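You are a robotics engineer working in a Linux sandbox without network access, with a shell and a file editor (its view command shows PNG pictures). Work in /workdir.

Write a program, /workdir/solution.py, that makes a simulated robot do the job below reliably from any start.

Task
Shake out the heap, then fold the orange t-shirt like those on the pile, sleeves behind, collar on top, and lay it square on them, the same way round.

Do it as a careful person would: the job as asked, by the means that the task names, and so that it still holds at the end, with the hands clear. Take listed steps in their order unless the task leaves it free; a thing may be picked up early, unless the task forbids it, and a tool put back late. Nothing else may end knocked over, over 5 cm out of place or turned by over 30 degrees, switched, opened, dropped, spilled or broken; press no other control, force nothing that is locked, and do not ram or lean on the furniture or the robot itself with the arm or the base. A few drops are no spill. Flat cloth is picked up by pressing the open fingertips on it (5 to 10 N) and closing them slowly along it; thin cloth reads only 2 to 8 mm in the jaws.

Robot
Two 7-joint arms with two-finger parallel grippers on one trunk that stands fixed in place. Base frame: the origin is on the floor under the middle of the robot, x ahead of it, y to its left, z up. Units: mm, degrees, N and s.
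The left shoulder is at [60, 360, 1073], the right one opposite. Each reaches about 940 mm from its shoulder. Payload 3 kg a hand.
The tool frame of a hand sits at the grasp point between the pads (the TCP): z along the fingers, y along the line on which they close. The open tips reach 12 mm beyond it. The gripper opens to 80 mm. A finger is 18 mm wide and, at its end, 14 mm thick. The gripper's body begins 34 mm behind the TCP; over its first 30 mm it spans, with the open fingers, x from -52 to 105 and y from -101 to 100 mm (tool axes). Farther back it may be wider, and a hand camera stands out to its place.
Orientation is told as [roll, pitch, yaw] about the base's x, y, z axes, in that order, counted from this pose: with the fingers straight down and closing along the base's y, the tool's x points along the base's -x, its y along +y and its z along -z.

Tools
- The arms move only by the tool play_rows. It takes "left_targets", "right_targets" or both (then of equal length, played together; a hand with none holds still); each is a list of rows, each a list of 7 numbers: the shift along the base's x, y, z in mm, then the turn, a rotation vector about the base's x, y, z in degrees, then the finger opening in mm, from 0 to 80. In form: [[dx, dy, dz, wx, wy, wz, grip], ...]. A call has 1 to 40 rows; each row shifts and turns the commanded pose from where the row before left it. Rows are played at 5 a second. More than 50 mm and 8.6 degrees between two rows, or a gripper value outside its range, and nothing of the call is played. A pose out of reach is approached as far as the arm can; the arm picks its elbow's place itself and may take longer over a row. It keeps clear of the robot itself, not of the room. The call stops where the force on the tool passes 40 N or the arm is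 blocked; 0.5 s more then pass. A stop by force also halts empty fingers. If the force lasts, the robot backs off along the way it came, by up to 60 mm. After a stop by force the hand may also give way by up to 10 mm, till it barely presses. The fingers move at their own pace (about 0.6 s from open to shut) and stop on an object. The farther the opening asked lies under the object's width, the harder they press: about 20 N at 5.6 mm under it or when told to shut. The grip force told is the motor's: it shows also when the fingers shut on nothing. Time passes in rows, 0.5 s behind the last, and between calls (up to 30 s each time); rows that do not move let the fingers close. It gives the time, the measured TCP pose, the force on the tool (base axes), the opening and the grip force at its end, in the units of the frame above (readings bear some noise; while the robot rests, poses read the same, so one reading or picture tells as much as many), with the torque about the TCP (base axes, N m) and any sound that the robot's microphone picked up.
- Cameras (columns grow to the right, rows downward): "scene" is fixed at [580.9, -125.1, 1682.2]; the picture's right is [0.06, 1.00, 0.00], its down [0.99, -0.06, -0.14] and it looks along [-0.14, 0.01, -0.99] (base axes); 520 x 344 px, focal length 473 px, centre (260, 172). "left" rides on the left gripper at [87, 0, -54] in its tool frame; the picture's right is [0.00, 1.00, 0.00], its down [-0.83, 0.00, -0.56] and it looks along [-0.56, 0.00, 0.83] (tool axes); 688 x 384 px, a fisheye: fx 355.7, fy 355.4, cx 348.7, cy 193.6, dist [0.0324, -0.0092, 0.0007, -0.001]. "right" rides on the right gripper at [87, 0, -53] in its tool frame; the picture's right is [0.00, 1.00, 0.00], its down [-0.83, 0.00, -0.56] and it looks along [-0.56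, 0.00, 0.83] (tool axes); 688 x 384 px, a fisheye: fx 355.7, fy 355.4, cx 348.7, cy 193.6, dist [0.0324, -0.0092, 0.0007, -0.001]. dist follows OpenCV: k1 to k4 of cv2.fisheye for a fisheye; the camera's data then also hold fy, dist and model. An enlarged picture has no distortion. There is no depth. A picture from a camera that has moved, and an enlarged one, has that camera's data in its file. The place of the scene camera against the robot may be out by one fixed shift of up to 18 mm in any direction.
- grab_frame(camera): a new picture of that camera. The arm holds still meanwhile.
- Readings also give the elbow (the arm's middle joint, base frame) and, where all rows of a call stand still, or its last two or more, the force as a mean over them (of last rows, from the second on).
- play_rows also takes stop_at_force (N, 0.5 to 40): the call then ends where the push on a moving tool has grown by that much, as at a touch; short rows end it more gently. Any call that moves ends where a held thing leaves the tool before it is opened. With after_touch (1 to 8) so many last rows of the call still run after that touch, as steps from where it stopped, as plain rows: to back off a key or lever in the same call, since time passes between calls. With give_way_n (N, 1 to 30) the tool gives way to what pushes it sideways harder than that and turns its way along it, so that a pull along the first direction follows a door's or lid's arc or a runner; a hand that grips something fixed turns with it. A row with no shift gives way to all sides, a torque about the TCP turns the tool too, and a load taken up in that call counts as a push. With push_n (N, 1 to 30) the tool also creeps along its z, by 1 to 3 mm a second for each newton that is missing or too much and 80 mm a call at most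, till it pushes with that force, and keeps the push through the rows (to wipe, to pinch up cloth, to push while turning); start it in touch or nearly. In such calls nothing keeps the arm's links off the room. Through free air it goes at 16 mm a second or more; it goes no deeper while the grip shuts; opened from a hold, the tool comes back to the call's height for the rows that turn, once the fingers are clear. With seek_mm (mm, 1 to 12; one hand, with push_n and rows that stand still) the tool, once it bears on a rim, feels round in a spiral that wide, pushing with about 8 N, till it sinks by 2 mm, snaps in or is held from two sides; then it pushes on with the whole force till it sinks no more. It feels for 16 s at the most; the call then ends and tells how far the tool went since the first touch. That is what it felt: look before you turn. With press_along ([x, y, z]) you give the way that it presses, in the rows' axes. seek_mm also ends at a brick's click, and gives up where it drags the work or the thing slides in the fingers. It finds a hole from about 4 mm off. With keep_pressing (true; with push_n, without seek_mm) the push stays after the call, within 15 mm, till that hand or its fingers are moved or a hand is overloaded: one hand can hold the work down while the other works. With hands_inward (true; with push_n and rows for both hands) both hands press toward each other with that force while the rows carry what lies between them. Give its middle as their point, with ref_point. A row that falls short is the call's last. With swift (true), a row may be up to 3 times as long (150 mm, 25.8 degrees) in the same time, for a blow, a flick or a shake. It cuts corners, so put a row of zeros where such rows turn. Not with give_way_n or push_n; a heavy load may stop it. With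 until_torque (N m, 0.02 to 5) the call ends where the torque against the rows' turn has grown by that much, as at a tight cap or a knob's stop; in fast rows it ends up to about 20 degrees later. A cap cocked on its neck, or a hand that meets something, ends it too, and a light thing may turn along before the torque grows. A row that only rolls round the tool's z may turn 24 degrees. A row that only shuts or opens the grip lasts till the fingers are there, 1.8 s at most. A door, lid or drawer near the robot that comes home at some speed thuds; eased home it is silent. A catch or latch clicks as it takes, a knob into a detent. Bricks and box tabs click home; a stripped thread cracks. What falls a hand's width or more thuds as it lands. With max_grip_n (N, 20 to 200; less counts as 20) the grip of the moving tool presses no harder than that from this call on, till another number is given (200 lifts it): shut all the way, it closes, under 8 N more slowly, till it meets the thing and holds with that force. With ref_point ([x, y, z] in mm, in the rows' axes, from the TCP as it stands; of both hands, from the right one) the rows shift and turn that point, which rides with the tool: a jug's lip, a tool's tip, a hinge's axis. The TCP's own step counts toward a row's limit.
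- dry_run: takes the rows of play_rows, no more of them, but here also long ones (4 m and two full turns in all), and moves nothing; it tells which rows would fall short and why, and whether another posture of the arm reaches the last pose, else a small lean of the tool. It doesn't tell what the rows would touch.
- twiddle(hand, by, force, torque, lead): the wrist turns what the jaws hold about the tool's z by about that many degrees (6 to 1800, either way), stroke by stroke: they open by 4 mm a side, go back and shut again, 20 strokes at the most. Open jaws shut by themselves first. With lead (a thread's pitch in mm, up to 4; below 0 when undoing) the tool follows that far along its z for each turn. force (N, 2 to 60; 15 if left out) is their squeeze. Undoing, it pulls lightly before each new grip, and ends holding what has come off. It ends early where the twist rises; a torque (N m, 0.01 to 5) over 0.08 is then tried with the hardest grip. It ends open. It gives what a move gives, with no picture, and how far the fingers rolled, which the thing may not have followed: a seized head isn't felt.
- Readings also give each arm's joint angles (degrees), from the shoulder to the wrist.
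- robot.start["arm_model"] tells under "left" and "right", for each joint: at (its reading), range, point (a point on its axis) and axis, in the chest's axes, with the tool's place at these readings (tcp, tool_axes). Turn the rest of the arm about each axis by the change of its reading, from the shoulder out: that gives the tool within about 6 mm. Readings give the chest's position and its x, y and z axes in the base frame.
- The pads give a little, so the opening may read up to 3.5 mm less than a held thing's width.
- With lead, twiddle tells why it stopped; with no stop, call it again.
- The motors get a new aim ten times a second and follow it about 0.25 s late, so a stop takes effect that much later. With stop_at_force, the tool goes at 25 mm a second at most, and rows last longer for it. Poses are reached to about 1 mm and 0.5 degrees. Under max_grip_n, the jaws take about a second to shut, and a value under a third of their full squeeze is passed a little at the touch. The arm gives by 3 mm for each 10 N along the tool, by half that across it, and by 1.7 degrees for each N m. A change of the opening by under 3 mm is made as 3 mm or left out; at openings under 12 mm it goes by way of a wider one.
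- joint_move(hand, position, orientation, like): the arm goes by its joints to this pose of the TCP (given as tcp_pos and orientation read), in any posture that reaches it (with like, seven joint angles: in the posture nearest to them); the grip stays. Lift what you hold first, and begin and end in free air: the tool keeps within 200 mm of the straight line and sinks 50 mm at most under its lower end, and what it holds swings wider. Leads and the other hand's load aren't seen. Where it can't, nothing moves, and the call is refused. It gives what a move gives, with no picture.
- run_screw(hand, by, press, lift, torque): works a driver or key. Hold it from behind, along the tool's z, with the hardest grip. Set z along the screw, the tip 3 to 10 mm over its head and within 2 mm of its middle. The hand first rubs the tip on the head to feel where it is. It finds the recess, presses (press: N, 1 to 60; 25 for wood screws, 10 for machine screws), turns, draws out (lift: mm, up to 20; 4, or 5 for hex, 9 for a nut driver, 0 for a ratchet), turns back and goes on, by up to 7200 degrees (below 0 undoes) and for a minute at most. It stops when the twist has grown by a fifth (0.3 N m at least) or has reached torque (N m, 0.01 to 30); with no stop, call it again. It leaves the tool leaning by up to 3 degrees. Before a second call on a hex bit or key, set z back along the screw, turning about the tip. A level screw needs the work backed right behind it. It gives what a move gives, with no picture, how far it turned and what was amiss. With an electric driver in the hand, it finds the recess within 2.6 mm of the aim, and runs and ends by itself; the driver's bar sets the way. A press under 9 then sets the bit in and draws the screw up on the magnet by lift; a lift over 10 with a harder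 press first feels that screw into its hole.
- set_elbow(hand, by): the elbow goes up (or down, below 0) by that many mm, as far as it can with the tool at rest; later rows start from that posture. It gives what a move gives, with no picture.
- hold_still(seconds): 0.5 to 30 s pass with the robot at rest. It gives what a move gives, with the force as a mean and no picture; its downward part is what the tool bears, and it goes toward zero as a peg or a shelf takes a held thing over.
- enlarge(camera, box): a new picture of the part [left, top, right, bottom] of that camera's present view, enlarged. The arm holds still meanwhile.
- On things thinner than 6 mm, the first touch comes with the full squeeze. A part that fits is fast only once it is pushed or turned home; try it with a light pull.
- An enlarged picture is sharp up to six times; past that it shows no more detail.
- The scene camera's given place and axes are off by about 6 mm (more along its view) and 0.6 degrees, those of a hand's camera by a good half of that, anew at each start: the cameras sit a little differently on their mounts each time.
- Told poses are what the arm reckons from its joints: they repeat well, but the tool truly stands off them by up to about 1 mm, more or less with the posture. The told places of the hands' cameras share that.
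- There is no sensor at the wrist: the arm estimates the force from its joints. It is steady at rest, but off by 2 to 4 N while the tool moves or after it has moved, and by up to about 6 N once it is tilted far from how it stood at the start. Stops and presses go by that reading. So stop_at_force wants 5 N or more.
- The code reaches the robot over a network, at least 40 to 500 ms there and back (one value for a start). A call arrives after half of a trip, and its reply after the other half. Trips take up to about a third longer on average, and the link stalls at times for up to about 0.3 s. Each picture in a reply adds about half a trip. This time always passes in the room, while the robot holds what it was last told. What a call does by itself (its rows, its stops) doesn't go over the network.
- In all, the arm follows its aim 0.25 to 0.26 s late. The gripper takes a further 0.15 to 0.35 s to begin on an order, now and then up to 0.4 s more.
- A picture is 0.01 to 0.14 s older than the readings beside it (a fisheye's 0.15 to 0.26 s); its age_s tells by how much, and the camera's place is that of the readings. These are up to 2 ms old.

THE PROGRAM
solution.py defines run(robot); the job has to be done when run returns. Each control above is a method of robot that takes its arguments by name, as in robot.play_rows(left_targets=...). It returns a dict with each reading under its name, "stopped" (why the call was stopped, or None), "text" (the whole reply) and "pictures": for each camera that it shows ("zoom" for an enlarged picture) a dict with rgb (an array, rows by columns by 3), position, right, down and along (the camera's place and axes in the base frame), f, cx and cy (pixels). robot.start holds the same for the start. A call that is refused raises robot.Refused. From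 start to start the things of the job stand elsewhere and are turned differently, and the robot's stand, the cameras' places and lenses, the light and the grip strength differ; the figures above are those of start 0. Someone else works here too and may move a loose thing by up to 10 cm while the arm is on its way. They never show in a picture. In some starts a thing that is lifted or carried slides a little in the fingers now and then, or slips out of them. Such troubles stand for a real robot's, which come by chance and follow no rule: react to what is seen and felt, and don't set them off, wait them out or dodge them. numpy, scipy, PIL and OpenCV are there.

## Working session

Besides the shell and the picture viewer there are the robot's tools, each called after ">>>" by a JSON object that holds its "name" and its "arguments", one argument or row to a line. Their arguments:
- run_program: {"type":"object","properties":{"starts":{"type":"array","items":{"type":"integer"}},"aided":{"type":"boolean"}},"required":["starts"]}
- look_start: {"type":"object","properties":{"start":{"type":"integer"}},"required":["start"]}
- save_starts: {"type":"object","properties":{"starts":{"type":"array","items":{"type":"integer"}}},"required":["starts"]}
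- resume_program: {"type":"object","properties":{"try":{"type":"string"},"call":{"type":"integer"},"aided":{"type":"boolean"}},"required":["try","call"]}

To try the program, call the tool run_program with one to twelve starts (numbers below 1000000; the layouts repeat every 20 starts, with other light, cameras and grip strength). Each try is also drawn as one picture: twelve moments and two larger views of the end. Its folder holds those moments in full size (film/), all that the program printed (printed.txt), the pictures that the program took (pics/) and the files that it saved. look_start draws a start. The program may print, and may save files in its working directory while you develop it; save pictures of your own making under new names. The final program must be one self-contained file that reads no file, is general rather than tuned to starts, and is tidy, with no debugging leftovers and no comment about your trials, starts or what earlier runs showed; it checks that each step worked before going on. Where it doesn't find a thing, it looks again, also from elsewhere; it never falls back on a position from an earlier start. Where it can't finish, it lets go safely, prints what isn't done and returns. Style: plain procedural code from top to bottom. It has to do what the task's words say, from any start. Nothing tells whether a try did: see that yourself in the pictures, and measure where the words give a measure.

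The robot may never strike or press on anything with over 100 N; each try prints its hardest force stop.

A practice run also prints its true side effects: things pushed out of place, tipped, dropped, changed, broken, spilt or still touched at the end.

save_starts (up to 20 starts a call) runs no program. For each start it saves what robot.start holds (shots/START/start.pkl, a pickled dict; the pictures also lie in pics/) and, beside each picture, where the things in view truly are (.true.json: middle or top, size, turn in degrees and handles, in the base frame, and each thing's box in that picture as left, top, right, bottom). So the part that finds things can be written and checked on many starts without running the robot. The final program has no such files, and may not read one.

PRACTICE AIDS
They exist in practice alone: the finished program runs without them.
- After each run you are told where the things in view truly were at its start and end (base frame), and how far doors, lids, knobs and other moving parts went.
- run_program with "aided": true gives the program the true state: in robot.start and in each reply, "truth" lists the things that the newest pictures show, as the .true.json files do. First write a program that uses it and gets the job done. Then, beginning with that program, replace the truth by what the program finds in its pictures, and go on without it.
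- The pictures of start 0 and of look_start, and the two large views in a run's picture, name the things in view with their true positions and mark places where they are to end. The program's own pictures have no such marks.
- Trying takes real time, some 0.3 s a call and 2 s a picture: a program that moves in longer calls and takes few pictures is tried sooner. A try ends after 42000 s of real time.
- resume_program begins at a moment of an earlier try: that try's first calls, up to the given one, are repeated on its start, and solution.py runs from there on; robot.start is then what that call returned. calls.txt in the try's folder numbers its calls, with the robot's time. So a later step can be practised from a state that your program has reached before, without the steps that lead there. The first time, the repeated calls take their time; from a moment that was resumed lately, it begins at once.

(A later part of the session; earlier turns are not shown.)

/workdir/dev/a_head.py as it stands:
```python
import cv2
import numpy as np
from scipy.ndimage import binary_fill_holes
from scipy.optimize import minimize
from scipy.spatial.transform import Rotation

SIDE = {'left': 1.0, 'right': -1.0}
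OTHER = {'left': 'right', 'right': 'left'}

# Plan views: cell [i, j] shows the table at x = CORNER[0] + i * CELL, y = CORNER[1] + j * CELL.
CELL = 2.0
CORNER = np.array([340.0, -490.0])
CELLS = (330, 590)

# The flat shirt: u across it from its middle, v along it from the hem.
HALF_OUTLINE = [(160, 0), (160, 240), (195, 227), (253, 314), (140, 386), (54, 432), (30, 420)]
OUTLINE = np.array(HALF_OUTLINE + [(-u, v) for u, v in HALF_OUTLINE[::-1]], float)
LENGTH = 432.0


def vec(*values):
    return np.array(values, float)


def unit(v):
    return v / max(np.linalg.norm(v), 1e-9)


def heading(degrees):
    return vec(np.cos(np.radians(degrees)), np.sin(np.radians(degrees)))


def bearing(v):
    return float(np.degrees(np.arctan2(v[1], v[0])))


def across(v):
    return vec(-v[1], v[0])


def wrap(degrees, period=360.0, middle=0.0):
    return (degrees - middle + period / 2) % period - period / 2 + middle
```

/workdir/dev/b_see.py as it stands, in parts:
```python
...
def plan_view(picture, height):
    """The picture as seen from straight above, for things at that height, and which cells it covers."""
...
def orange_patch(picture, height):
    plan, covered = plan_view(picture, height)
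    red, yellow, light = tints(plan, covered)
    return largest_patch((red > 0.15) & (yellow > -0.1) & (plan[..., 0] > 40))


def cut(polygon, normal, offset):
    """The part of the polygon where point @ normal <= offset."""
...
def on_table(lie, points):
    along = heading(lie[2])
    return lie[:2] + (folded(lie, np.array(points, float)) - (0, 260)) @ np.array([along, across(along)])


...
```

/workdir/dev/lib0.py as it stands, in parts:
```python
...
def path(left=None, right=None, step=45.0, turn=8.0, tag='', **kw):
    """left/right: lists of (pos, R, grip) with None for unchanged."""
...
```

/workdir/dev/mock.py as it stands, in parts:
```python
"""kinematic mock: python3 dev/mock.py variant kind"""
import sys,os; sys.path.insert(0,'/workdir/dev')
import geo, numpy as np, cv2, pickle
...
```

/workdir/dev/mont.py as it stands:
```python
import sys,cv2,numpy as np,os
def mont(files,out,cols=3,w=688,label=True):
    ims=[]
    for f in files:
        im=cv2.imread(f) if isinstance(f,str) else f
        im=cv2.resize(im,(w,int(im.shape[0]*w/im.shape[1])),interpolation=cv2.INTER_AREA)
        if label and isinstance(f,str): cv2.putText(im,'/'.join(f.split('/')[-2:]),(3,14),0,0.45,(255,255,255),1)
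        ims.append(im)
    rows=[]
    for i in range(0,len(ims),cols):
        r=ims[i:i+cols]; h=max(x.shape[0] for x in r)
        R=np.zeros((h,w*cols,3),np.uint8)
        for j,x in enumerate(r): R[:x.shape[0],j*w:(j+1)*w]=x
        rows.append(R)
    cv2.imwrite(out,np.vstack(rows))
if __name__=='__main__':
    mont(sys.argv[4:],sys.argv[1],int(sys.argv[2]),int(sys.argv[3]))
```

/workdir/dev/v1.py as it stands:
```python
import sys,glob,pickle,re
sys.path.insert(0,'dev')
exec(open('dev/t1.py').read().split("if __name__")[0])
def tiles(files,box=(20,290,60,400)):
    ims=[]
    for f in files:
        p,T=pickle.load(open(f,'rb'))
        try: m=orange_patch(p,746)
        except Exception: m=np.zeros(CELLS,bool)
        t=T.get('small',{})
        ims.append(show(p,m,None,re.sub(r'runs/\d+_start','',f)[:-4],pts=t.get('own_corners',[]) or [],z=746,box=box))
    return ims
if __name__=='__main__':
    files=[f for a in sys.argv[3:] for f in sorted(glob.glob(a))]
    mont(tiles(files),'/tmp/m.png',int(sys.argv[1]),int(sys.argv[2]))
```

```bash
cd /workdir; cat > dev/vw.py <<'E'
"""Viewing helpers: from vw import *"""
import sys,glob,pickle,re,os
sys.path.insert(0,'/workdir/dev')
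from mont import mont
class Setback(Exception): pass
exec(open('/workdir/dev/a_head.py').read()); exec(open('/workdir/dev/b_see.py').read())
def show(p,mask,lie=None,txt='',pts=(),z=744,box=(20,290,60,400)):
    im=plan_view(p,z)[0].astype(np.uint8)[...,::-1].copy()
    if mask is not None: cv2.drawContours(im,cv2.findContours(mask.astype(np.uint8),cv2.RETR_LIST,cv2.CHAIN_APPROX_NONE)[0],-1,(0,255,0),1)
    if lie is not None:
        n=heading(lie[3])
        for pc in (cut(OUTLINE,n,lie[4]),cut(OUTLINE,-n,-lie[4])):
            if len(pc)>2: cv2.polylines(im,[np.int32(((on_table(lie,pc)-CORNER)/CELL)[:,::-1]*16)],True,(255,0,0),1,cv2.LINE_AA,shift=4)
    for k,q in enumerate(pts): cv2.circle(im,tuple(np.int32((np.array(q[:2])-CORNER)/CELL)[::-1].tolist()),2,(255,255,255) if k<2 else (0,0,0),-1)
    im=im[box[0]:box[1],box[2]:box[3]][::-1,::-1].copy(); cv2.putText(im,txt,(3,14),0,0.45,(0,0,0),1)
    return im
def load(f): return pickle.load(open(f,'rb'))
def tile(f,box=(20,290,60,400),outline=False):
    p,T=load(f)[:2]; txt=re.sub(r'.*runs/\d+_start','',f)[:-4]
    if re.search('_(left|right|scene|zoom).pkl',f):
        im=p['rgb'][...,::-1].copy(); cv2.putText(im,txt,(3,20),0,0.7,(255,255,255),2); return im
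    try: m=orange_patch(p,746) if outline else None
    except Exception: m=None
    return show(p,m,None,txt,pts=T.get('small',{}).get('own_corners',[]) or [],z=746,box=box)
if __name__=='__main__':
    if os.path.exists('/tmp/m.png'): os.remove('/tmp/m.png')
    files=[f for a in sys.argv[3:] for f in sorted(glob.glob('/workdir/runs/'+a+'*.pkl'))]
    box=tuple(map(int,os.environ.get('BOX','20,290,60,400').split(',')))
    mont([tile(f,box) for f in files],'/tmp/m.png',int(sys.argv[1]),int(sys.argv[2]))
E
rm dev/v1.py; python3 dev/vw.py 4 420 '009_start8/0[789]' '009_start8/1[012]' '009_start6/*spread' '009_start10/*spread' '009_start11/*spread' '009_start8/04'
```

```text
(no output)
```

View /tmp/m.png

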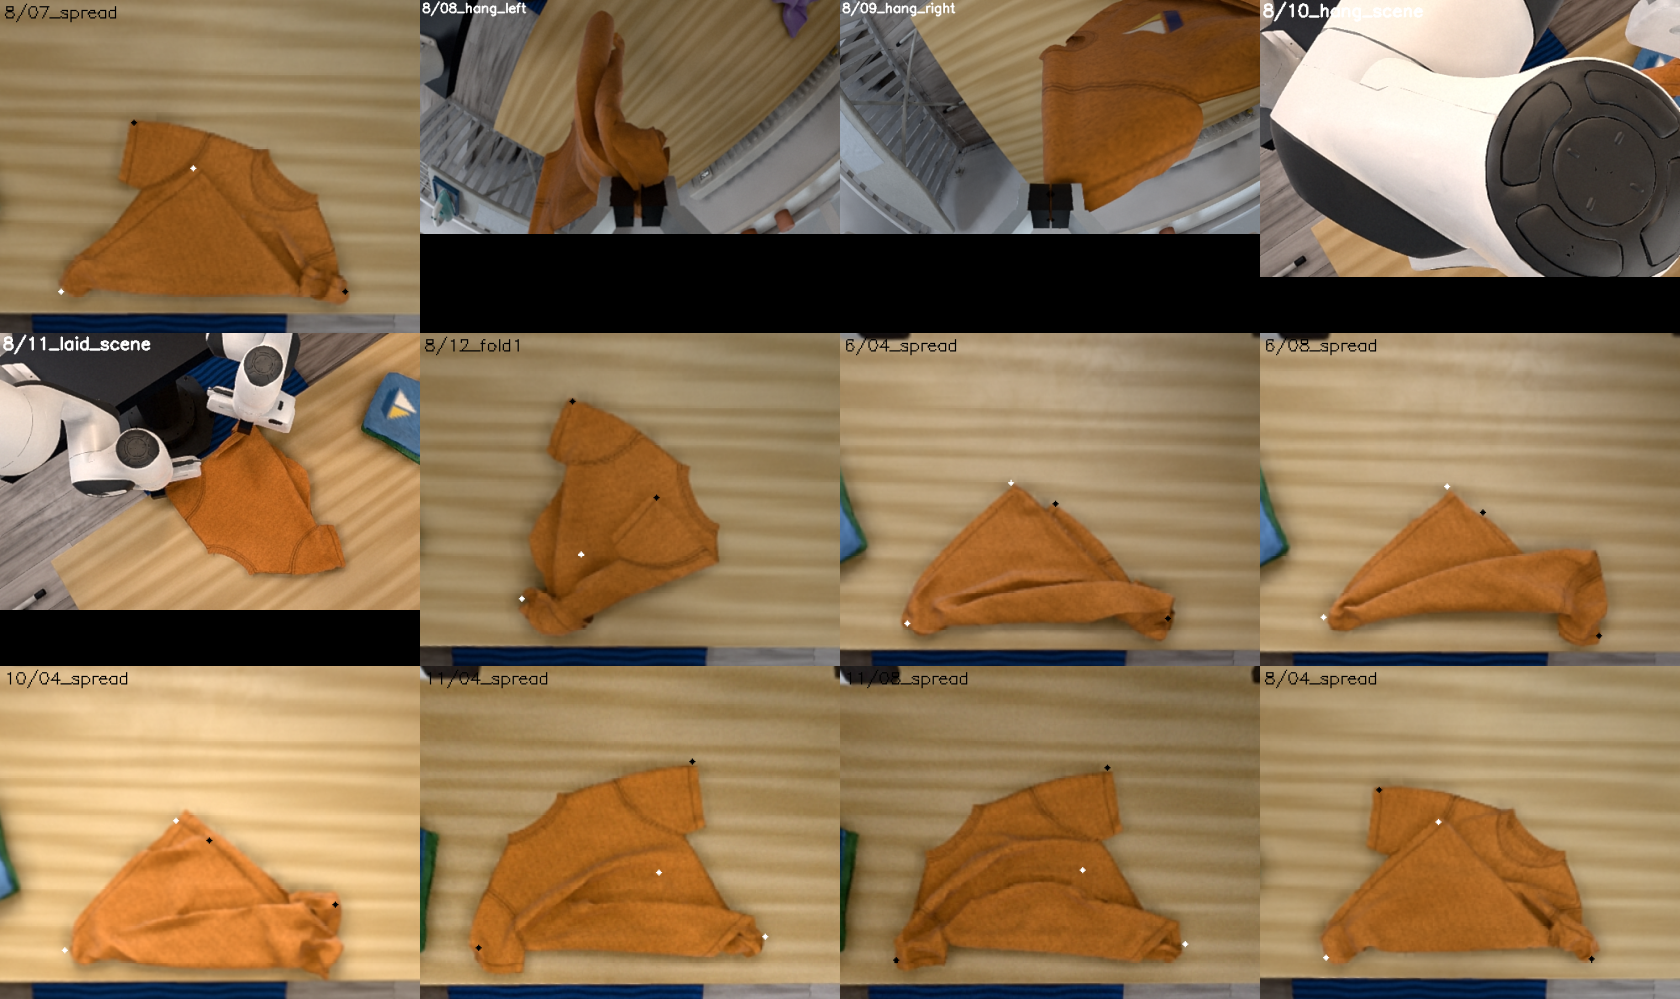

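```bash
cd /workdir; for k in 0 1 2 3 4 5 6 7 8 9 11 12; do echo -n "$k: "; ls runs/006_start$k | grep topzoom | tr '\n' ' '; grep -h "^ends\|^variant" runs/006_start$k/printed.txt | tr '\n' ' '; echo; done; cat > /tmp/a.py <<'E'
import sys; sys.path.insert(0,'/workdir/dev')
from vw import *
ims=[]
for k in (0,1,2,3,4,5,6,7,8,9,11,12):
    for f in sorted(glob.glob(f'/workdir/runs/006_start{k}/*topzoom.pkl'))[1:]:
        p,T=load(f); ims.append(show(p,None,None,f[-26:-12],box=(20,290,70,370)))
mont(ims,'/tmp/m.png',5,300)
E
rm -f /tmp/m.png; python3 /tmp/a.py
```

```text
0: 06_topzoom.pkl 06_topzoom.png 11_topzoom.pkl 11_topzoom.png 16_topzoom.pkl 16_topzoom.png variant 0 toward push ends [0, 2] ends [3, 1] 
1: 06_topzoom.pkl 06_topzoom.png 11_topzoom.pkl 11_topzoom.png 16_topzoom.pkl 16_topzoom.png variant 1 away pos ends [0, 2] ends [3, 2] 
2: 06_topzoom.pkl 06_topzoom.png 11_topzoom.pkl 11_topzoom.png 16_topzoom.pkl 16_topzoom.png variant 2 fling push ends [0, 2] ends [0, 2] 
3: 06_topzoom.pkl 06_topzoom.png 11_topzoom.pkl 11_topzoom.png 16_topzoom.pkl 16_topzoom.png variant 3 toward pos ends [0, 2] ends [3, 2] 
4: 06_topzoom.pkl 06_topzoom.png 11_topzoom.pkl 11_topzoom.png 16_topzoom.pkl 16_topzoom.png variant 4 away push ends [0, 2] ends [3, 2] 
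5: 06_topzoom.pkl 06_topzoom.png variant 5 fling pos ends [3, 2] 
6: 06_topzoom.pkl 06_topzoom.png 11_topzoom.pkl 11_topzoom.png 16_topzoom.pkl 16_topzoom.png variant 6 toward push ends [0, 2] ends [3, 2] 
7: 06_topzoom.pkl 06_topzoom.png 11_topzoom.pkl 11_topzoom.png 16_topzoom.pkl 16_topzoom.png variant 7 away pos ends [0, 2] ends [3, 2] 
8: 09_topzoom.pkl 09_topzoom.png 14_topzoom.pkl 14_topzoom.png 19_topzoom.pkl 19_topzoom.png variant 8 fling push ends [0, 2] ends [3, 2] 
9: 09_topzoom.pkl 09_topzoom.png 14_topzoom.pkl 14_topzoom.png 19_topzoom.pkl 19_topzoom.png variant 9 toward pos ends [0, 2] ends [3, 3] 
11: 09_topzoom.pkl 09_topzoom.png 14_topzoom.pkl 14_topzoom.png 19_topzoom.pkl 19_topzoom.png variant 11 fling pos ends [3, 1] ends [3, 2] 
12: 09_topzoom.pkl 09_topzoom.png 14_topzoom.pkl 14_topzoom.png 19_topzoom.pkl 19_topzoom.png variant 12 toward push ends [2, 0] ends [2, 3] 
```

View /tmp/m.png

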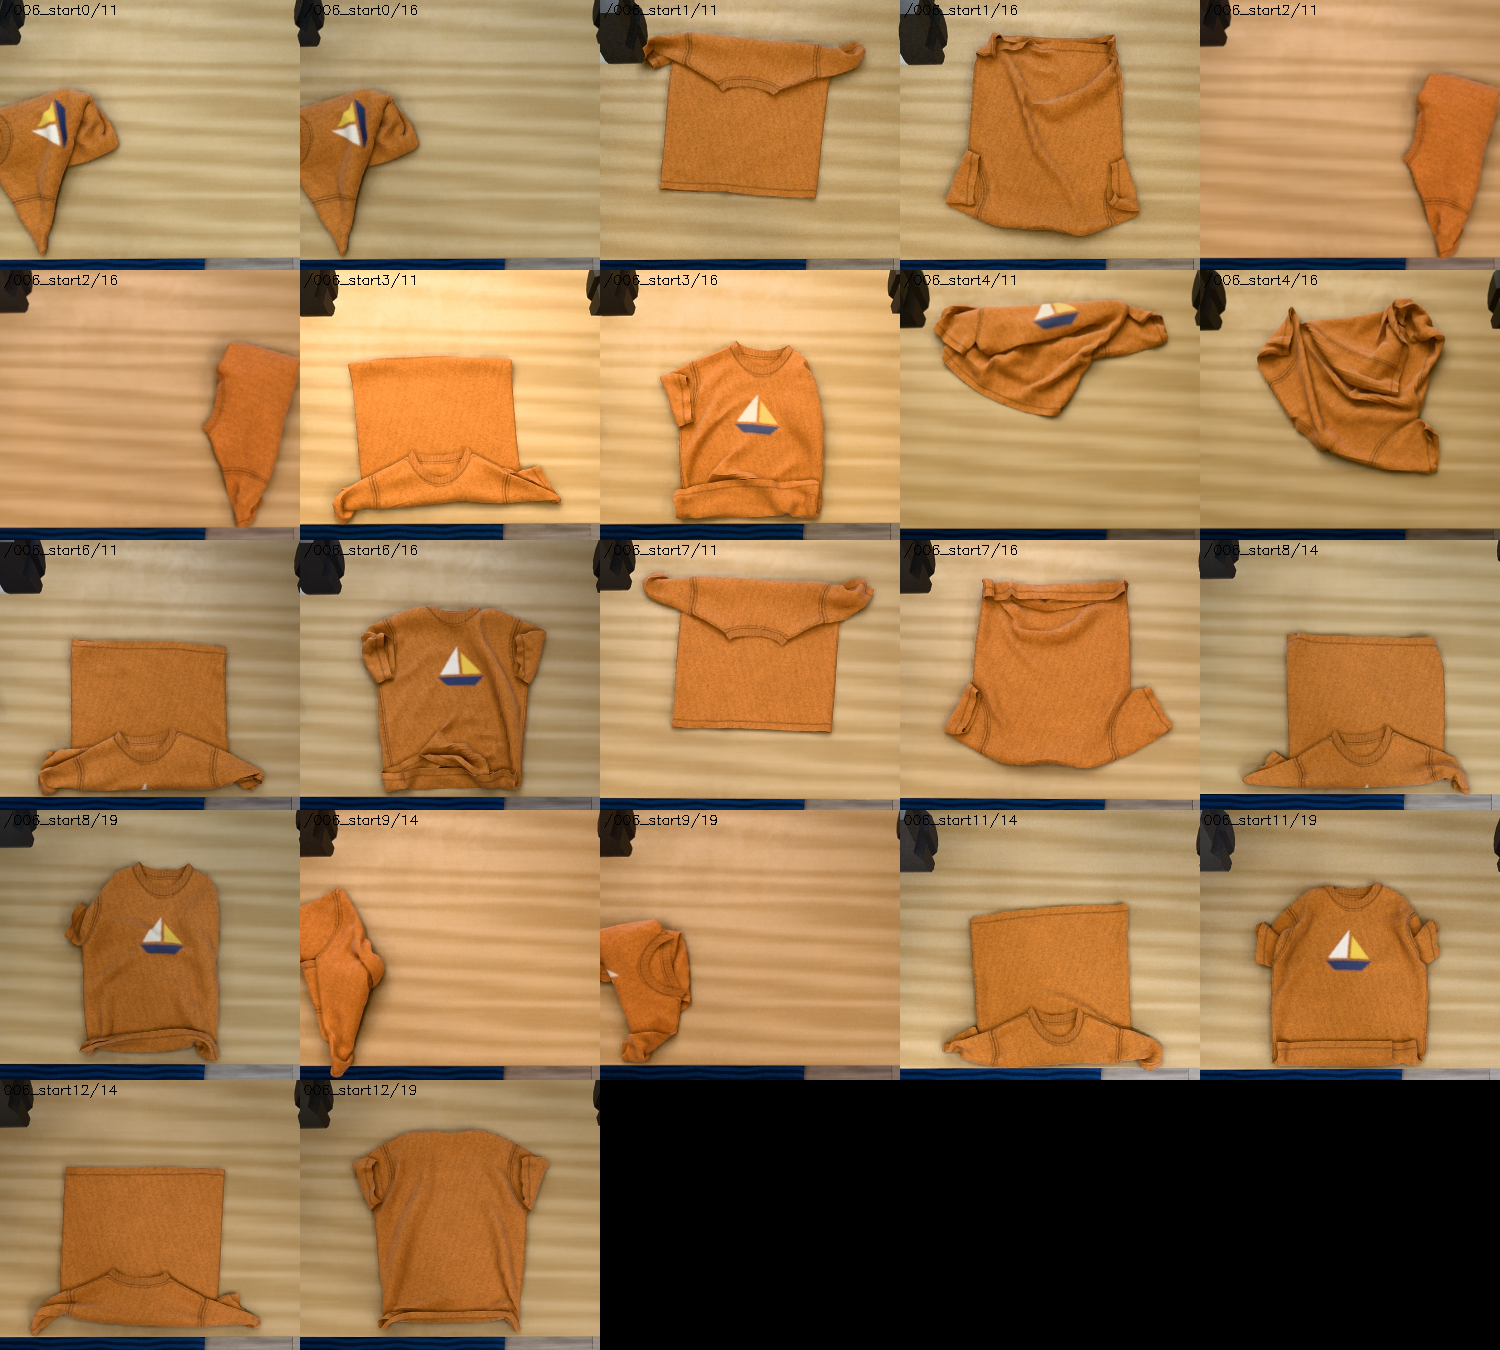

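```bash
cd /workdir; cat dev/mock.py dev/m4.py
```

```text
"""kinematic mock: python3 dev/mock.py variant kind"""
import sys,os; sys.path.insert(0,'/workdir/dev')
import geo, numpy as np, cv2, pickle
from scipy.spatial.transform import Rotation as Rot
from scipy.spatial.distance import cdist
def body(h,q):
    P,T,pts,ax=geo.fk(h,q,True); S=[]
    def cap(a,b,r):
        for t in np.linspace(0,1,8): S.append([*(a+t*(b-a)),r])
    cap(pts[3],pts[4],55); cap(pts[4],P-T[:,2]*207,55); cap(P-T[:,2]*260,P-T[:,2]*110,48)
    cap(P-T[:,2]*66-T[:,1]*70,P-T[:,2]*66+T[:,1]*70,34); cap(P-T[:,2]*66,P-T[:,2]*66+T[:,0]*85,28); cap(P,P-T[:,2]*40,14)
    return np.array(S)
class Refused(Exception): pass
class Robot:
    Refused=Refused
    def __init__(s,k):
        st=pickle.load(open(f'/workdir/shots/{k}/start.pkl','rb')); s.start=st; s.t=0
        s.q={h:np.array(st[h+'_joint angles'],float) for h in('left','right')}
        s.P={};s.T={};s.g={}
        for h in s.q: s.P[h]=np.array(st[h+'_tcp_pos'],float); s.T[h]=geo.ori(*st[h+'_orientation']); s.g[h]=80
        s.floor=754.6
    def reply(s):
        r={'clock':s.t,'stopped':None,'text':'','pictures':{}}
        for h in s.q:
            r[h+'_tcp_pos']=s.P[h].copy(); r[h+'_orientation']=Rot.from_matrix(s.T[h]@geo.R0.T).as_euler('xyz',degrees=True)
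            r[h+'_finger_gap']=max(s.g[h],3); r[h+'_wrist_force']=[0,0,0]; r[h+'_joint angles']=s.q[h]; r[h+'_grip_force']=0
        return r
    def play_rows(s,left_targets=None,right_targets=None,**o):
        R={h:v for h,v in(('left',left_targets),('right',right_targets)) if v}
        n=len(next(iter(R.values()))); assert n<=40 and all(len(v)==n for v in R.values())
        k=3 if o.get('swift') else 1; worst=0; near=1e9; low=1e9; lim=''
        if o.get('push_n'):
            for h in R: s.P[h]=s.P[h]+s.T[h][:,2]*min(80,(s.P[h][2]-s.floor)/-s.T[h][2,2])
        for i in range(n):
            for h in R:
                row=np.array(R[h][i]); assert np.linalg.norm(row[:3])<=50*k and np.linalg.norm(row[3:6])<=8.6*k and 0<=row[6]<=80,row
                s.P[h]=s.P[h]+row[:3]; s.T[h]=Rot.from_rotvec(row[3:6],degrees=True).as_matrix()@s.T[h]; s.g[h]=row[6]
                s.q[h],e,a=geo.ik(h,s.P[h],s.T[h],s.q[h],30); worst=max(worst,e+3*a)
                lo,hi=np.array(geo.AM[h]['range']).T
                for j in np.where((s.q[h]<lo+4)|(s.q[h]>hi-4))[0]: lim=f'{h} J{j+1}={s.q[h][j]:.0f}'
                low=min(low,min((s.P[h]+s.T[h]@[x,y,-34])[2] for x,y in((-32,101),(32,101),(-32,-101),(32,-101),(105,30),(105,-30),(-52,0))))
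            A,B=body('left',s.q['left']),body('right',s.q['right'])
            near=min(near,(cdist(A[:,:3],B[:,:3])-A[:,3:]-B[:,3]).min())
        s.t+=n*0.2+0.7
        f=sys._getframe(1); who=[]
        while f and f.f_code.co_name!='run':
            if f.f_code.co_name not in('play','glide'): who.append(f.f_code.co_name)
            f=f.f_back
        if worst>3 or near<18 or low<742 or lim: print('  !! t=%.0f'%s.t,'<'.join(who),'miss %.0f near %.0f low %.0f'%(worst,near,low),lim,*[np.round(s.P[h]) for h in R])
        return s.reply()
    def grab_frame(s,camera):
        r=s.reply(); r['pictures']={camera:{}}; s.t+=0.4; return r
    def hold_still(s,seconds): s.t+=seconds; return s.reply()
def load():
    G={}; exec(compile(open('/workdir/solution.py').read(),'solution.py','exec'),G); return G
def poly(G,pts):
    m=np.zeros(G['CELLS'],np.uint8); cv2.fillPoly(m,[np.int32(((np.array(pts)-G['CORNER'])/G['CELL'])[:,::-1])],1); return m>0
def rect(G,c,a,L,W):
    b=G['across'](a); return poly(G,[c+s*a*L/2+t*b*W/2 for s,t in((1,1),(1,-1),(-1,-1),(-1,1))])
from mock import *
os.makedirs('/tmp/mock',exist_ok=True); os.chdir('/tmp/mock')
def trial(k,hyp,way):
    print('== layout',k,'hyp',hyp,'way',way); open('log.txt','w')
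    G=load(); R=Robot(k); vec=G['vec']; M={}
    G['save']=lambda *a:None; G['choose_way']=lambda *a:way
    G['DEV']['truth']['folde_top']={'centre':[600,440,771],'yaw':-90}
    def patch(p,z):
        f=sys._getframe(1); L=f.f_locals; run=f
        while run.f_code.co_name!='run': run=run.f_back
        V=run.f_locals; tag=G['DEV']['tag']
        if tag=='heap':
            if not L['holding']: return poly(G,[(520,-200),(700,-240),(710,-80),(560,-30)])
            h=G['OTHER'][L['name']]; e=G['spot_of'](h); d=G['unit'](vec(440,-40-G['SIDE'][h]*190)-e)
            return poly(G,[e,e+300*d+60*G['across'](d),e+480*d,e+300*d-60*G['across'](d)])
        if tag=='spread':
            a,b=V['ends']; A,C=vec(145,15),vec(-235,310)
            g=[(A,C),(C,A),(A*(-1,1),C*(-1,1)),(C*(-1,1),A*(-1,1)),(C,C*(-1,1))][hyp]
            n=-G['across'](G['unit'](g[1]-g[0])); lie=vec(0,0,G['bearing'](b-a)-G['bearing'](g[1]-g[0]),G['bearing'](n),g[0]@n)
            lie[:2]=(a+b)/2-G['on_table'](lie,(g[0]+g[1])/2); return G['silhouette'](lie)>0
        if tag=='fold1': return G['silhouette'](V['lie'])>0
        if tag=='fold2':
            lie=V['lie']; M['a']=G['heading'](lie[2]+90); M['c']=G['on_table'](lie,vec(0,216)); return rect(G,M['c'],M['a'],432,182)
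        if tag=='swung':
            M['c']=vec(650,-np.sign(M['a'][1])*15); M['a']=V['collar']; return rect(G,M['c'],M['a'],432,182)
        if tag=='half': return rect(G,M['c']+M['a']*-108,M['a'],215,182)
        return rect(G,vec(700,40),vec(1,0),215,182)
    G['orange_patch']=patch
    G['run'](R); print('   clock',R.t)
    for l in open('log.txt'):
        if 'END' in l or 'File' in l or 'Error' in l or 'span' in l: print(l.rstrip())
for a in [(0,0,-1),(1,1,-1),(2,2,-1),(3,3,1),(4,4,1),(5,0,1),(8,1,1),(11,1,-1)]: trial(*a)
```

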